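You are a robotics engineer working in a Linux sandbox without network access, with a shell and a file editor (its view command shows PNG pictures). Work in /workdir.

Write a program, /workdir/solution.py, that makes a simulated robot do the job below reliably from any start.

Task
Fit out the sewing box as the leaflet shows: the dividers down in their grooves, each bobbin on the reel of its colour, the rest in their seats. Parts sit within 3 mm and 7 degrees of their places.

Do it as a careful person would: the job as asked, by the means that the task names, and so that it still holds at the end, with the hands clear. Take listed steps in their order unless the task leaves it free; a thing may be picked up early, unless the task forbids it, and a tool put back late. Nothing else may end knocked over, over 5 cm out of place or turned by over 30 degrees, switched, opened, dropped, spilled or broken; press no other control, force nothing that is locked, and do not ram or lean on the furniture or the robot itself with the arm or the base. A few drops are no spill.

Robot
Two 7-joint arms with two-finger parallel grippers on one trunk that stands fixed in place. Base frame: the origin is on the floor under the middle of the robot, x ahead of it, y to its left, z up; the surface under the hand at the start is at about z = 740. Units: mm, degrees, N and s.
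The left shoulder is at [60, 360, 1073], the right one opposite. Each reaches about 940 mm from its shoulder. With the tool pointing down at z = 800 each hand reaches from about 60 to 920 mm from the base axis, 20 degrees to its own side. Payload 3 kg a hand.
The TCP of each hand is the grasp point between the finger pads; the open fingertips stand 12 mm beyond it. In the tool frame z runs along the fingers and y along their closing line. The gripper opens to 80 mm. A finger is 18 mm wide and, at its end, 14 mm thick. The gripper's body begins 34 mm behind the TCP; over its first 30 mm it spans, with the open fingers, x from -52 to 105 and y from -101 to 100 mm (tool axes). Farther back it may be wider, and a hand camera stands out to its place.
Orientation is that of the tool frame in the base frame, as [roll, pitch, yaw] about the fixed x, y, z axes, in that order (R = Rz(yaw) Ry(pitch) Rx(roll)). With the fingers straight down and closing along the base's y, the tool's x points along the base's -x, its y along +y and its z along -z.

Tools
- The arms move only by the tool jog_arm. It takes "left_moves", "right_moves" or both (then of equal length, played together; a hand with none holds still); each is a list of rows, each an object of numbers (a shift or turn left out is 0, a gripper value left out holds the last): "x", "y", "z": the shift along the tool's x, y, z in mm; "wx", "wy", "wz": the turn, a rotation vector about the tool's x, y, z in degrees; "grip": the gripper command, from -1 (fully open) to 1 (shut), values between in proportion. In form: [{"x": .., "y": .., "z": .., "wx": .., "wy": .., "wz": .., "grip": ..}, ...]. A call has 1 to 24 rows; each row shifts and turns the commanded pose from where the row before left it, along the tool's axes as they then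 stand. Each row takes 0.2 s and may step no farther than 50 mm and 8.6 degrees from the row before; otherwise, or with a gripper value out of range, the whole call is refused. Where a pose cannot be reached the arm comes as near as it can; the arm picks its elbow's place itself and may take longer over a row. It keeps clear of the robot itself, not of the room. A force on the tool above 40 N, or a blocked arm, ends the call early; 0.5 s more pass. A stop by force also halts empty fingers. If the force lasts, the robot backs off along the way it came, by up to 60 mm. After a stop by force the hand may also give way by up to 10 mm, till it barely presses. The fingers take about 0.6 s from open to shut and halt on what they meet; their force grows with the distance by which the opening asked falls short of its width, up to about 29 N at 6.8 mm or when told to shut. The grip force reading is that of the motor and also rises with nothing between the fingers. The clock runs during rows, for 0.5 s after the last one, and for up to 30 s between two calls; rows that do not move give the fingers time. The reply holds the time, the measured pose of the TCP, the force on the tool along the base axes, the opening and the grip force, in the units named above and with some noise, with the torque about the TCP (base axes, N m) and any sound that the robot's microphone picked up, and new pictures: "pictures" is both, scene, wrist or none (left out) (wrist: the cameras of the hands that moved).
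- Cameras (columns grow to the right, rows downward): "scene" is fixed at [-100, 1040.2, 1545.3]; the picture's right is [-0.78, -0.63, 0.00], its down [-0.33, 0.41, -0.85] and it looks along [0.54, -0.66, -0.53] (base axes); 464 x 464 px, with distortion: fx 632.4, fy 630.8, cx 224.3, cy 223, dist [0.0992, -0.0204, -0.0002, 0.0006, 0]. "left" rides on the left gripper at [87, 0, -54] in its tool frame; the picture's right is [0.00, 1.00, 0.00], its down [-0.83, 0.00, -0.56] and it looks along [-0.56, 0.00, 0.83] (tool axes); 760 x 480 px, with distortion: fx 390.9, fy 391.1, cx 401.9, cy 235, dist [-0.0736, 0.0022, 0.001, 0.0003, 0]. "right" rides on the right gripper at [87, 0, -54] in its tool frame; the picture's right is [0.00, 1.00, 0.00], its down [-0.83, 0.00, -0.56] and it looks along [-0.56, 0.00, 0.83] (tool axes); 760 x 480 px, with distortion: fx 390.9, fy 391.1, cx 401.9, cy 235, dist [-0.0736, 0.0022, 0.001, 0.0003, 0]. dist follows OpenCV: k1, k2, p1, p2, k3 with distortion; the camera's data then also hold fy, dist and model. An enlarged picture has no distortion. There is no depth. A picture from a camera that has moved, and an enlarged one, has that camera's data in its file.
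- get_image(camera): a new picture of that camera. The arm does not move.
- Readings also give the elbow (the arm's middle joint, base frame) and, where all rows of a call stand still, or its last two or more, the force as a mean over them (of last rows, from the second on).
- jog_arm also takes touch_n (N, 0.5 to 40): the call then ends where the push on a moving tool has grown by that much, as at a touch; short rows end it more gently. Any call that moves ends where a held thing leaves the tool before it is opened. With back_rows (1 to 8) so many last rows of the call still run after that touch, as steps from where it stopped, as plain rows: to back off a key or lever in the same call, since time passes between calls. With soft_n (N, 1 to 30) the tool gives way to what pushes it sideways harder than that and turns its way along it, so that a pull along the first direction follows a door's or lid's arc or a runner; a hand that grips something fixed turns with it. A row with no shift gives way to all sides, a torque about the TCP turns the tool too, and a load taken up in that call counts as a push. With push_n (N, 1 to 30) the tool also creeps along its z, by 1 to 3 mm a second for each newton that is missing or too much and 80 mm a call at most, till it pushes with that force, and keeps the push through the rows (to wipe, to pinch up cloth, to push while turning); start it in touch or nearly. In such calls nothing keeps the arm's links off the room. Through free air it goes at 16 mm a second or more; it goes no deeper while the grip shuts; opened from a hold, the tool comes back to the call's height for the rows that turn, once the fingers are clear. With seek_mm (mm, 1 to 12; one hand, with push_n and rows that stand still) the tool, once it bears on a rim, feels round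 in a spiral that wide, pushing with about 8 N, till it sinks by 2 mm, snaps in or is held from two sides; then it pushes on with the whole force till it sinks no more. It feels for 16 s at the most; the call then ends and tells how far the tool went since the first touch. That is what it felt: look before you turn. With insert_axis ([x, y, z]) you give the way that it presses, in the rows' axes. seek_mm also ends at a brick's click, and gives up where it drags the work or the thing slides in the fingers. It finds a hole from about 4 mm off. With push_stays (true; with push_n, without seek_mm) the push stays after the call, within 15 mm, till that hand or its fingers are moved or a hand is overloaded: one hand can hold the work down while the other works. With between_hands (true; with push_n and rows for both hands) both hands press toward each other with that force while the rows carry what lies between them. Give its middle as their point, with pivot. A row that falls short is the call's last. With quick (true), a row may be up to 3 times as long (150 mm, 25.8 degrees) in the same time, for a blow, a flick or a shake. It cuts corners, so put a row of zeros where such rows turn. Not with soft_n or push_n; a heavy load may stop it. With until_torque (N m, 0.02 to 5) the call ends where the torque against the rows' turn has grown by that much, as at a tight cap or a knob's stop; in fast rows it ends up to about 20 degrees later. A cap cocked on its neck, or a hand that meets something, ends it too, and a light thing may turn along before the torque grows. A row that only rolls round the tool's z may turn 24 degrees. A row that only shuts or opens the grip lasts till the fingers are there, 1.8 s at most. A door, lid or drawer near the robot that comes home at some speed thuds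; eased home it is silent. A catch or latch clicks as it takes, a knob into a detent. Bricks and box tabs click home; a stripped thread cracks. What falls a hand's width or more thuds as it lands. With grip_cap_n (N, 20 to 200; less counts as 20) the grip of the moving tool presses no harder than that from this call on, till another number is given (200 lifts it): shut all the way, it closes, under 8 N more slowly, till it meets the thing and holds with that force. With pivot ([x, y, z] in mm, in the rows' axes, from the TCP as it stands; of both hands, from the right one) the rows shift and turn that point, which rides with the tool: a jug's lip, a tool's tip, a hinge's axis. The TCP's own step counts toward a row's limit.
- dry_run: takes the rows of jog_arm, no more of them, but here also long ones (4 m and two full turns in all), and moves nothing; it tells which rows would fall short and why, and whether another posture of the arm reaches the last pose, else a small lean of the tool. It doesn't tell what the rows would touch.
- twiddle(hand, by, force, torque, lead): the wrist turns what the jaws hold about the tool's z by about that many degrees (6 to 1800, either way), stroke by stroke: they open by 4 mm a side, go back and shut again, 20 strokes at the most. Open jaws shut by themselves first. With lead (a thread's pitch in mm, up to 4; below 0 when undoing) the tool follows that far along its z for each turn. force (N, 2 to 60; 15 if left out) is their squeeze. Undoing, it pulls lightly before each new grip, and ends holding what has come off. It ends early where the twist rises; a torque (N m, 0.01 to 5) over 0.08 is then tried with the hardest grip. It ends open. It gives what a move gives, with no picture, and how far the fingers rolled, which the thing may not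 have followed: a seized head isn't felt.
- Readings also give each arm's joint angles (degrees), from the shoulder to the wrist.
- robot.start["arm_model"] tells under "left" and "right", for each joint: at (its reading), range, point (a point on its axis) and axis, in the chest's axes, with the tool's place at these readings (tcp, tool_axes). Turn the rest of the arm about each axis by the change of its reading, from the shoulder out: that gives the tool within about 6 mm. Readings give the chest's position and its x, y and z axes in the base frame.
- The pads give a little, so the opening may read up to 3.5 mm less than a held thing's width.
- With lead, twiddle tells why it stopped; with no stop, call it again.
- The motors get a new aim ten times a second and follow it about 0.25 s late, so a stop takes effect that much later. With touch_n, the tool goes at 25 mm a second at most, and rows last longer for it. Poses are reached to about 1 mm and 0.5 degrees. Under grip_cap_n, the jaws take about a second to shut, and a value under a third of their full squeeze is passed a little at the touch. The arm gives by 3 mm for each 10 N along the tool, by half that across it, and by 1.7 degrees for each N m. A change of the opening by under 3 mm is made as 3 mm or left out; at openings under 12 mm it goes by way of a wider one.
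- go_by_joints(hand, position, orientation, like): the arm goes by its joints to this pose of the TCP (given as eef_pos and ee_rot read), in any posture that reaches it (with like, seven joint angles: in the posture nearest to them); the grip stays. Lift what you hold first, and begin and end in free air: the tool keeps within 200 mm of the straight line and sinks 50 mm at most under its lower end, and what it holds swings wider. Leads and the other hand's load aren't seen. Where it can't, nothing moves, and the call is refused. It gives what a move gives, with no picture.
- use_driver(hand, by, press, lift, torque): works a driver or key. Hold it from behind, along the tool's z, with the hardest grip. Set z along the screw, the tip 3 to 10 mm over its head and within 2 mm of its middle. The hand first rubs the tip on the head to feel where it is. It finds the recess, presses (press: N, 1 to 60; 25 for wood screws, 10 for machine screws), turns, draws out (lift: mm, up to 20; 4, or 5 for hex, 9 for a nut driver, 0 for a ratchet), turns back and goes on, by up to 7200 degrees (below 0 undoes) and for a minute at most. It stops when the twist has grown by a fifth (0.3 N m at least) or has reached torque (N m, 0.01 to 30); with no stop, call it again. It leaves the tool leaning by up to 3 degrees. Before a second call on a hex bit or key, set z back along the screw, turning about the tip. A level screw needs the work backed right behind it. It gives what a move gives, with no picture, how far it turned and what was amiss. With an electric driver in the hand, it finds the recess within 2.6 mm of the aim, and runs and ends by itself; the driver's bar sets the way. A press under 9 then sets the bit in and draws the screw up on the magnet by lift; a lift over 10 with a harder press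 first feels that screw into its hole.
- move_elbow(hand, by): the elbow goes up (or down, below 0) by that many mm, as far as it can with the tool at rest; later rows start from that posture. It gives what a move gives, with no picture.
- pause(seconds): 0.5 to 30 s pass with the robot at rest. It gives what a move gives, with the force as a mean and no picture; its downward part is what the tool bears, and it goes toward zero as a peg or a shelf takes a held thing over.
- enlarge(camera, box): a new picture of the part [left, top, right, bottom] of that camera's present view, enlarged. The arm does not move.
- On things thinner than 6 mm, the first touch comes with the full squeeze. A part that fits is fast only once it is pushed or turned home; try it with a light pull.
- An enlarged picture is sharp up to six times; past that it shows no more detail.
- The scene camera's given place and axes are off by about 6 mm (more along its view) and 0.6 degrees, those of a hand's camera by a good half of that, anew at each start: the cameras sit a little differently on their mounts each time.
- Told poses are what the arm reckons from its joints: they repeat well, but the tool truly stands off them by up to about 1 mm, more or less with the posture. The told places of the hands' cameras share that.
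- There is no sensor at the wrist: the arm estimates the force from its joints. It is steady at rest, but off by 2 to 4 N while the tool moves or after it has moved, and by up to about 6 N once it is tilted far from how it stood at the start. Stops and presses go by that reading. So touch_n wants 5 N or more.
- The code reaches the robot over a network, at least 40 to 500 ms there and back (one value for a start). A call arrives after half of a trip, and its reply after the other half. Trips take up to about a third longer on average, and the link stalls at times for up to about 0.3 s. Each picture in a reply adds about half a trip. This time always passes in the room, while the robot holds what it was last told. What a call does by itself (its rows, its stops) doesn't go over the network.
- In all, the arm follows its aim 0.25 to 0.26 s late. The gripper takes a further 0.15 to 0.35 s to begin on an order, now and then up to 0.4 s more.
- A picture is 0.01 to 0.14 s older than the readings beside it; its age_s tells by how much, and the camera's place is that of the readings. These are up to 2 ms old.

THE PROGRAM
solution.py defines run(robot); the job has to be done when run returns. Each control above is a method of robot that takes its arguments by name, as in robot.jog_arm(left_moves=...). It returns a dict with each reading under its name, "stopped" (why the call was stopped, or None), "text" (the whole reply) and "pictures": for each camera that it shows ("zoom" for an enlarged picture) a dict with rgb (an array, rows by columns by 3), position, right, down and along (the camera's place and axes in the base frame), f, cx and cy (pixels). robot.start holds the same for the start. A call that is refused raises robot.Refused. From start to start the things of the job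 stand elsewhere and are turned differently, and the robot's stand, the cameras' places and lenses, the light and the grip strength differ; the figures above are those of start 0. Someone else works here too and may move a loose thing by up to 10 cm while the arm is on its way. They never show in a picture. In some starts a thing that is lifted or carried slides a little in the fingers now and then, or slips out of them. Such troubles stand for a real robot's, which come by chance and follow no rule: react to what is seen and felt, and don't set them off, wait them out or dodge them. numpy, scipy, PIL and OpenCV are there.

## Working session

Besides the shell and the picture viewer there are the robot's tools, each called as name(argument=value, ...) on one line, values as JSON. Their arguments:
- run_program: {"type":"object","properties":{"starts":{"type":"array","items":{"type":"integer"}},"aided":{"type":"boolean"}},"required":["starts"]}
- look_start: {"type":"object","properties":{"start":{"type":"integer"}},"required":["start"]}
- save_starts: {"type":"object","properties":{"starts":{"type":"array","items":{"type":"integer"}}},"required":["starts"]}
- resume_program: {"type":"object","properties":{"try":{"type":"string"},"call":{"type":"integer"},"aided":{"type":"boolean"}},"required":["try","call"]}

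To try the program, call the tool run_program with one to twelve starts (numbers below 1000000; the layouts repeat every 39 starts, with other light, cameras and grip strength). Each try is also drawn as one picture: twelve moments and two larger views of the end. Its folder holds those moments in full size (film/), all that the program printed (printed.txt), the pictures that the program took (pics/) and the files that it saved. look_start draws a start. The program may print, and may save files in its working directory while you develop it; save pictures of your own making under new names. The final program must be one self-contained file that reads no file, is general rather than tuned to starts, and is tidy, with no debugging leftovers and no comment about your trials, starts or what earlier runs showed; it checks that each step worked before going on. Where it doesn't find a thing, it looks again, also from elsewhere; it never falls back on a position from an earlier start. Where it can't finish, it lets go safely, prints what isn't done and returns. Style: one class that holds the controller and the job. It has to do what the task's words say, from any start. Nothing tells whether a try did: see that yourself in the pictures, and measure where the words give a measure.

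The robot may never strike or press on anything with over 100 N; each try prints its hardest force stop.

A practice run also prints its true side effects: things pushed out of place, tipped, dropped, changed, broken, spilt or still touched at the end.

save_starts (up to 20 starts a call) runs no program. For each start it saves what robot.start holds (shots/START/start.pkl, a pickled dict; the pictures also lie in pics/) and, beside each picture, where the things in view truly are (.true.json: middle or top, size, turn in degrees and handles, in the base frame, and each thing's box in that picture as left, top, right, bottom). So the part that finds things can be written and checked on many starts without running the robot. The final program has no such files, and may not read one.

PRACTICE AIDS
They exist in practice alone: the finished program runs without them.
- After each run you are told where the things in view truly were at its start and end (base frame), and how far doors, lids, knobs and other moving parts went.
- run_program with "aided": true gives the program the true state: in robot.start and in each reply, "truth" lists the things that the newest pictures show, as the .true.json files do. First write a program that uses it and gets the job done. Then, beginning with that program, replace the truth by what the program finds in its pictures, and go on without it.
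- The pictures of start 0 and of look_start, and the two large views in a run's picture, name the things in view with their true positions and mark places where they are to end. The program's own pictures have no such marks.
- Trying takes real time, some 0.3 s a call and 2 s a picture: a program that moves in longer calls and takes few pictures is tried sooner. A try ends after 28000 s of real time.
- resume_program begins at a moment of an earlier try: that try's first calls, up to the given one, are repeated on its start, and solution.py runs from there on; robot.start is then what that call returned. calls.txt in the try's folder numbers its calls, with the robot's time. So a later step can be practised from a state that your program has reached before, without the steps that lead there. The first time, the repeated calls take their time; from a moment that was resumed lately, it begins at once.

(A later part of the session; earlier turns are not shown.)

```bash
cd /workdir && cat dev/ed.py; cat dev/debug.py; ls runs | tail -20; ls runs/038_start624
```

```text
def sub(f,a,b,n=1):
    s=open(f).read(); assert s.count(a)>=1,(f,a); open(f,'w').write(s.replace(a,b) if n==0 else s.replace(a,b,n))
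def cut(f,a,b,new):
    s=open(f).read(); i=s.index(a); k=s.index(b,i) if b else len(s); open(f,'w').write(s[:i]+new+s[k:])
A,B,C,D=['/workdir/src/'+x for x in('a_head.py','b_see.py','c_move.py','d_job.py')]
G='/workdir/dev/debug.py'


# ======================= debug wrapper (not part of the final program)
import pickle, time, traceback
np.set_printoptions(precision=2, suppress=True, linewidth=200)
class Rec:
    def __init__(s, r): s.r=r; s.start=r.start; s.Refused=r.Refused; s.n=0; s.job=None; s.t=0
    def __getattr__(s, name):
        def call(**k):
            o=getattr(s.r,name)(**k); s.n+=1; s.t=o.get('time',s.t)
            h='left' if 'left_moves' in k or k.get('hand')=='left' else 'right'
            opt={a:b for a,b in k.items() if not a.endswith('moves') and a!='pictures'}
            if name=='go_by_joints': say('by joints',h,o[h+'_joint angles'])
            if h+'_width' in o:
                extra=[l for l in o['text'].split('\n') if not l.startswith(('left','right','time','chest','stopped','stops so far','hardest press'))]
                stop=(o['stopped'] or '').replace('the force on the tool changed by as much as was asked; the commanded pose now lies on the row\'s line, as far along as the tool got','touch').replace('stopped in ','')
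                log.write(f"#{s.n} t{s.t} {h[0]} n{len(k.get(h+'_moves',[]))} {opt or ''} p{o[h+'_eef_pos']} r{o[h+'_ee_rot']} F{o[h+'_force']} T{o[h+'_wrist_torque']} w{o[h+'_width']} {stop} {extra or ''}\n")
                if extra or stop and not stop.endswith('touch'): say('  !',stop[:60],extra or '')
            if o.get('pictures') or 'truth' in o: s.truth=o.get('truth')
            return o
        return call
log=open('log.txt','w',buffering=1)
def say(*a):
    print(f'#{R.n}',*a); print('   ',*a,file=log)
def note(*a): print('   ',*a,file=log)
def six(f): return np.r_[f[:3,3],Rotation.from_matrix(f[:3,:3]).as_rotvec(degrees=True)]
def dif(a,b,ax=np.eye(3)): return np.r_[ax.T@(b-a)[:3,3],ax.T@Rotation.from_matrix(b[:3,:3]@a[:3,:3].T).as_rotvec(degrees=True)]
def state(j): return dict(aim=j.aim,mount=j.mount,told_mount=j.told_mount,table_colour=j.table_colour,box=j.box,held=j.held and (j.held.part.name,j.held.grasp),parts={p.name:(p.frame,p.done) for p in j.parts})
def wrap(name,fn):
    if hasattr(SewingBoxJob,name):
        old=getattr(SewingBoxJob,name); setattr(SewingBoxJob,name,lambda j,*a,**k:fn(old,j,*a,**k))
def w_view(old,j,hand,pic):
    pickle.dump((hand,{**pic,'rgb':cv2.imencode('.png',pic['rgb'])[1]},{k:v for k,v in j.read.items() if k not in('pictures','arm_model')},state(j)),open(f'v{R.n:03d}.pkl','wb'))
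    return old(j,hand,pic)
wrap('make_view',w_view)
def w_align(old,j,views,e,f,spread,reaches,axes=np.eye(3),**k):
    o=old(j,views,e,f,spread,reaches,axes,**k); print(f'      align {sys._getframe(2).f_code.co_name}',dif(f,o[0],axes),round(o[1],2),file=log); return o
import sys
ALIGN=SewingBoxJob.align;wrap('align',w_align)
def w_take(old,j,p,h,pose,o,**k):
    print('      take',p.name,h,pose,round(o,1),file=log); return old(j,p,h,pose,o,**k)
wrap('take',w_take)
def w_sits(old,j,p,v):
    o=old(j,p,v);s=j.box@p.seat;f,met=ALIGN(j,v,j.part_edges(p),s,(1,1,0,0,0,0),(4,2));who=sys._getframe(2).f_code.co_name
    print('      sits',p.name,o,len(v),who,'|',round(met,2),round(j.likeness(p,f,v),2),round(np.linalg.norm(f-s),2),file=log)
    if o==(who=='find_again'): say('sits',o,p.name,who)
    return o
wrap('sits',w_sits)
def truth_of(j,p,near):
    key=p.name.replace('first ','').replace('second ','').split()
    c=[t for t in j.read.get('truth') or [] if all(k in t['name'] for k in key)]
    return min(c,key=lambda t:np.linalg.norm(t['centre']-near),default=None)
def w_again(old,j,p,a):
    try: return old(j,p,a)
    finally:
        if p.frame is not None:
            m=j.carry(p.frame,p.middle);t=truth_of(j,p,m);note('found',p.name,m.round(),'tilt',round(j.tilt(p.frame)),*(['true',t['centre'],t['tilt']] if t else []))
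wrap('find_again',w_again)
def w_held(old,j,v):
    p=j.held.part;f=v.tool@j.held.grasp;mid=j.carry(f,p.middle);t=truth_of(j,p,mid)
    if t:
        d=v.tool[:3,:3].T@(t['centre']-mid)
        print('      true',d,t['tilt'],file=log)
        if np.linalg.norm(d)>2.5 or 1<t['tilt']<179: say('SLID',p.name,d.round(1),t['tilt'])
    g=j.held.grasp.copy();old(j,v);print('      fit',dif(g,j.held.grasp),file=log)
wrap('check_held',w_held)
def w_fit(old,j,p,*a):
    pickle.dump((state(j),j.table,j.room,j.clutter),open(f's{R.n:03d}.pkl','wb'))
    print('=====',p.name,R.n,file=log); t=R.t; o=old(j,p,*a); o or say(p.name,o,round(R.t-t),'s'); return o
wrap('fit',w_fit)
def w_say(n):
    def f(old,j,*a,**k): say(n); return old(j,*a,**k)
    wrap(n,f)
for n in('set_down','pass_over','drag'): w_say(n)
def w_box(old,j,h):
    b=j.box.copy();old(j,h);d=dif(b,j.box)
    if np.linalg.norm(d)>2: say('box moved',d[[0,1,5]].round())
wrap('find_box_again',w_box)
def w_ins(old,j,*a,**k):
    s=j.box@j.held.part.seat; b=j.box[:3,:3]; e0=dif(s,j.held_frame(),b); o=old(j,*a,**k)
    print('      insert',round(o,1),'from',e0,'to',dif(s,j.held_frame(),b),file=log)
    if abs(o)>2: say('insert stopped at',round(o,1))
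    return o
wrap('insert',w_ins)
def w_press(old,j,p,h):
    o=old(j,p,h);print('      pressed',o,round(j.measured(h)[2]-p.frame[2,3]-38,1),file=log);o or say('not down');return o
wrap('press_home',w_press)
def w_sq(old,j):
    g=j.held.grasp.copy();old(j);print('      squared',dif(g,j.held.grasp)[2].round(1),file=log)
wrap('square_up',w_sq)
def w_survey(old,j):
    if RESUME:
        st,j.table,j.room,j.clutter=pickle.loads(RESUME); restore(j,st); return
    old(j); say('survey',six(j.box),[p.name for p in j.parts if p.frame is None])
def restore(j,st):
    for k in('aim','mount','told_mount','table_colour','box'): setattr(j,k,st[k])
    for p in j.parts: p.frame,p.done=st['parts'][p.name]
wrap('survey',w_survey)
RESUME=None
#HOOK
def run(robot):
    global R
    R=Rec(robot); t=time.time()
    try: SewingBoxJob(R).run()
    except Exception: traceback.print_exc(file=sys.stdout)
    say('end',R.t,'cpu',round(time.process_time()))
037_start296
037_start336
037_start376
037_start416
037_start456
037_start496
037_start543
037_start583
038_start1027
038_start1067
038_start624
038_start664
038_start704
038_start744
038_start784
038_start825
038_start865
038_start906
038_start946
038_start986
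calls.txt
film
film.png
log.txt
pics
printed.txt
s018.pkl
s036.pkl
s056.pkl
s074.pkl
s099.pkl
s110.pkl
s120.pkl
s132.pkl
s143.pkl
s155.pkl
s167.pkl
s179.pkl
s190.pkl
s202.pkl
s213.pkl
s224.pkl
s235.pkl
solution.py
v002.pkl
v003.pkl
v004.pkl
v005.pkl
v007.pkl
v008.pkl
v009.pkl
v010.pkl
v011.pkl
v012.pkl
v013.pkl
v015.pkl
v016.pkl
v018.pkl
v019.pkl
v024.pkl
v027.pkl
v036.pkl
v037.pkl
v042.pkl
v045.pkl
v056.pkl
v057.pkl
v062.pkl
v065.pkl
v074.pkl
v075.pkl
v081.pkl
v082.pkl
v083.pkl
v084.pkl
v085.pkl
v086.pkl
v087.pkl
v088.pkl
v089.pkl
v090.pkl
v095.pkl
v099.pkl
v101.pkl
v106.pkl
v110.pkl
v111.pkl
v116.pkl
v120.pkl
v123.pkl
v128.pkl
v132.pkl
v134.pkl
v139.pkl
v143.pkl
v145.pkl
v151.pkl
v155.pkl
v156.pkl
v161.pkl
v167.pkl
v170.pkl
v175.pkl
v179.pkl
v181.pkl
v186.pkl
v190.pkl
v193.pkl
v198.pkl
v202.pkl
v204.pkl
v209.pkl
v213.pkl
v215.pkl
v220.pkl
v224.pkl
v226.pkl
v231.pkl
v235.pkl
v236.pkl
v241.pkl
v245.pkl
v248.pkl
v249.pkl
v250.pkl
```

View /workdir/runs/038_start624/film.png

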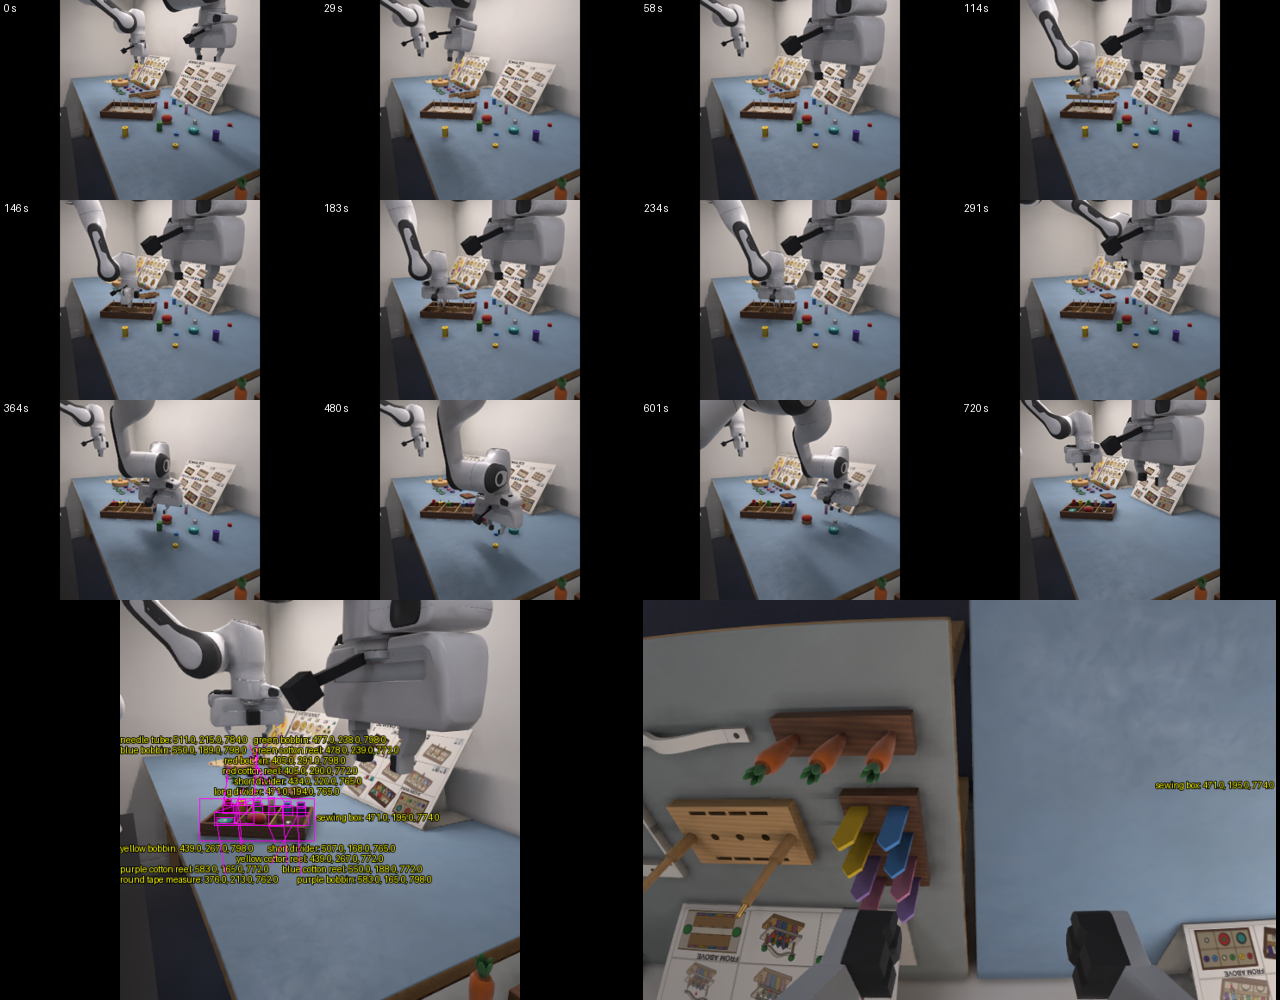

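```bash
cd /workdir && cat > dev/lastviews.py <<'E'
import sys,glob,cv2,numpy as np,os
# last pictures of each run of a batch, cropped round the middle
pre=sys.argv[1]; k=int(sys.argv[2]) if len(sys.argv)>2 else 2
ims=[]
for d in sorted(glob.glob(f'/workdir/runs/{pre}_*'),key=lambda s:int(s.split('start')[1])):
    f=sorted(glob.glob(d+'/pics/*.png'))
    im=cv2.imread(f[-k]); im=im[70:400,170:630].copy()
    cv2.putText(im,d.split('start')[1],(5,20),0,0.7,(0,255,255),2); ims.append(im)
while len(ims)%3: ims.append(np.zeros_like(ims[0]))
cv2.imwrite('/workdir/pics/a.png',np.vstack([np.hstack(ims[i:i+3]) for i in range(0,len(ims),3)]))
E
ls runs/038_start624/pics | tail -5; python3 dev/lastviews.py 038
```

```text
293_left.png
294_left.json
294_left.png
295_left.json
295_left.png
```

View /workdir/pics/a.png

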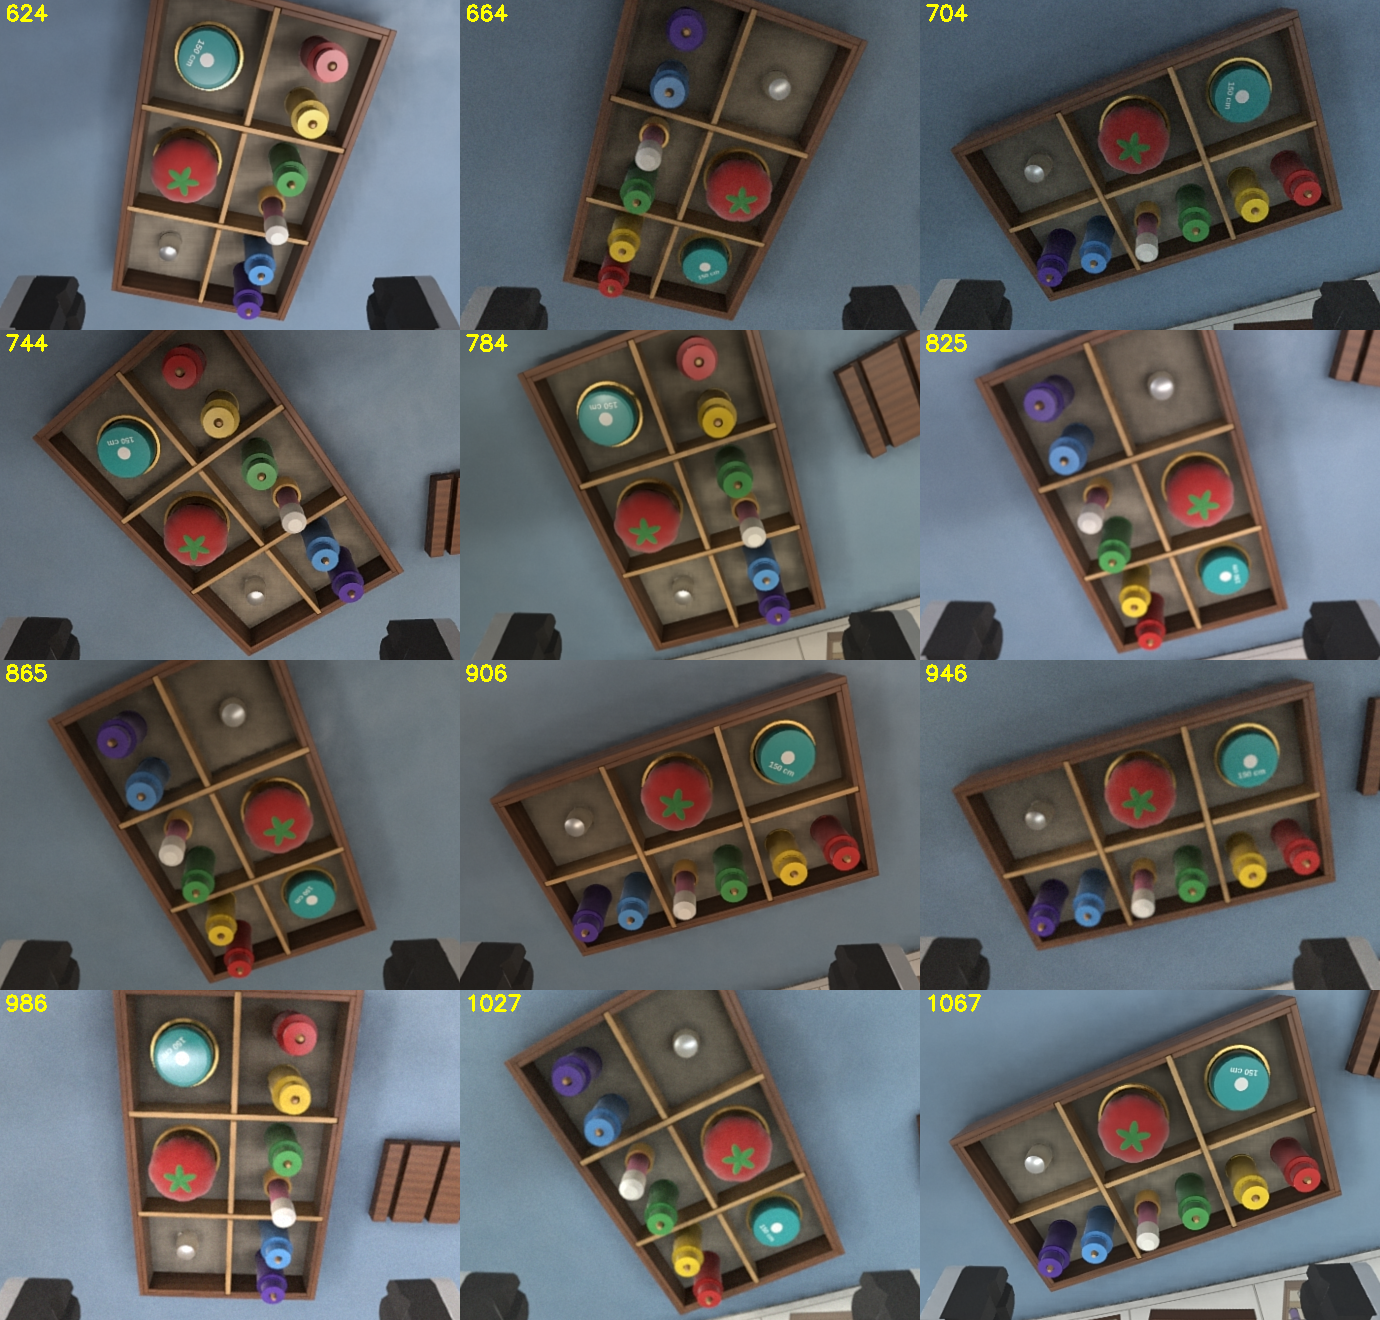

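```bash
cd /workdir && ls runs | head -20; ls runs/001_start0/pics runs/002_start0/pics runs/003_start0/pics runs/004_start0/pics 2>/dev/null | grep -v json | head -60; ls pics | head -40
```

```text
002_start1
004_start0
005_start0
006_start0
007_start0
008_start0
008_start10
008_start14
008_start20
008_start24
008_start25
008_start26
008_start27
008_start29
008_start32
008_start4
008_start9
009_start0
010_start0
011_start0
runs/004_start0/pics:
000_left.png
000_right.png
000_scene.png
003_left.png
004_zoom.png
005_zoom.png
008_left.png
009_zoom.png
011_left.png
013_left.png
016_left.png
017_zoom.png
a.png
b.png
lsheet0.png
lsheet1.png
r_-88.png
r_0.png
r_21.2.png
r_88.png
sheet0.png
sheet1.png
sheet2.png
sheet3.png
```

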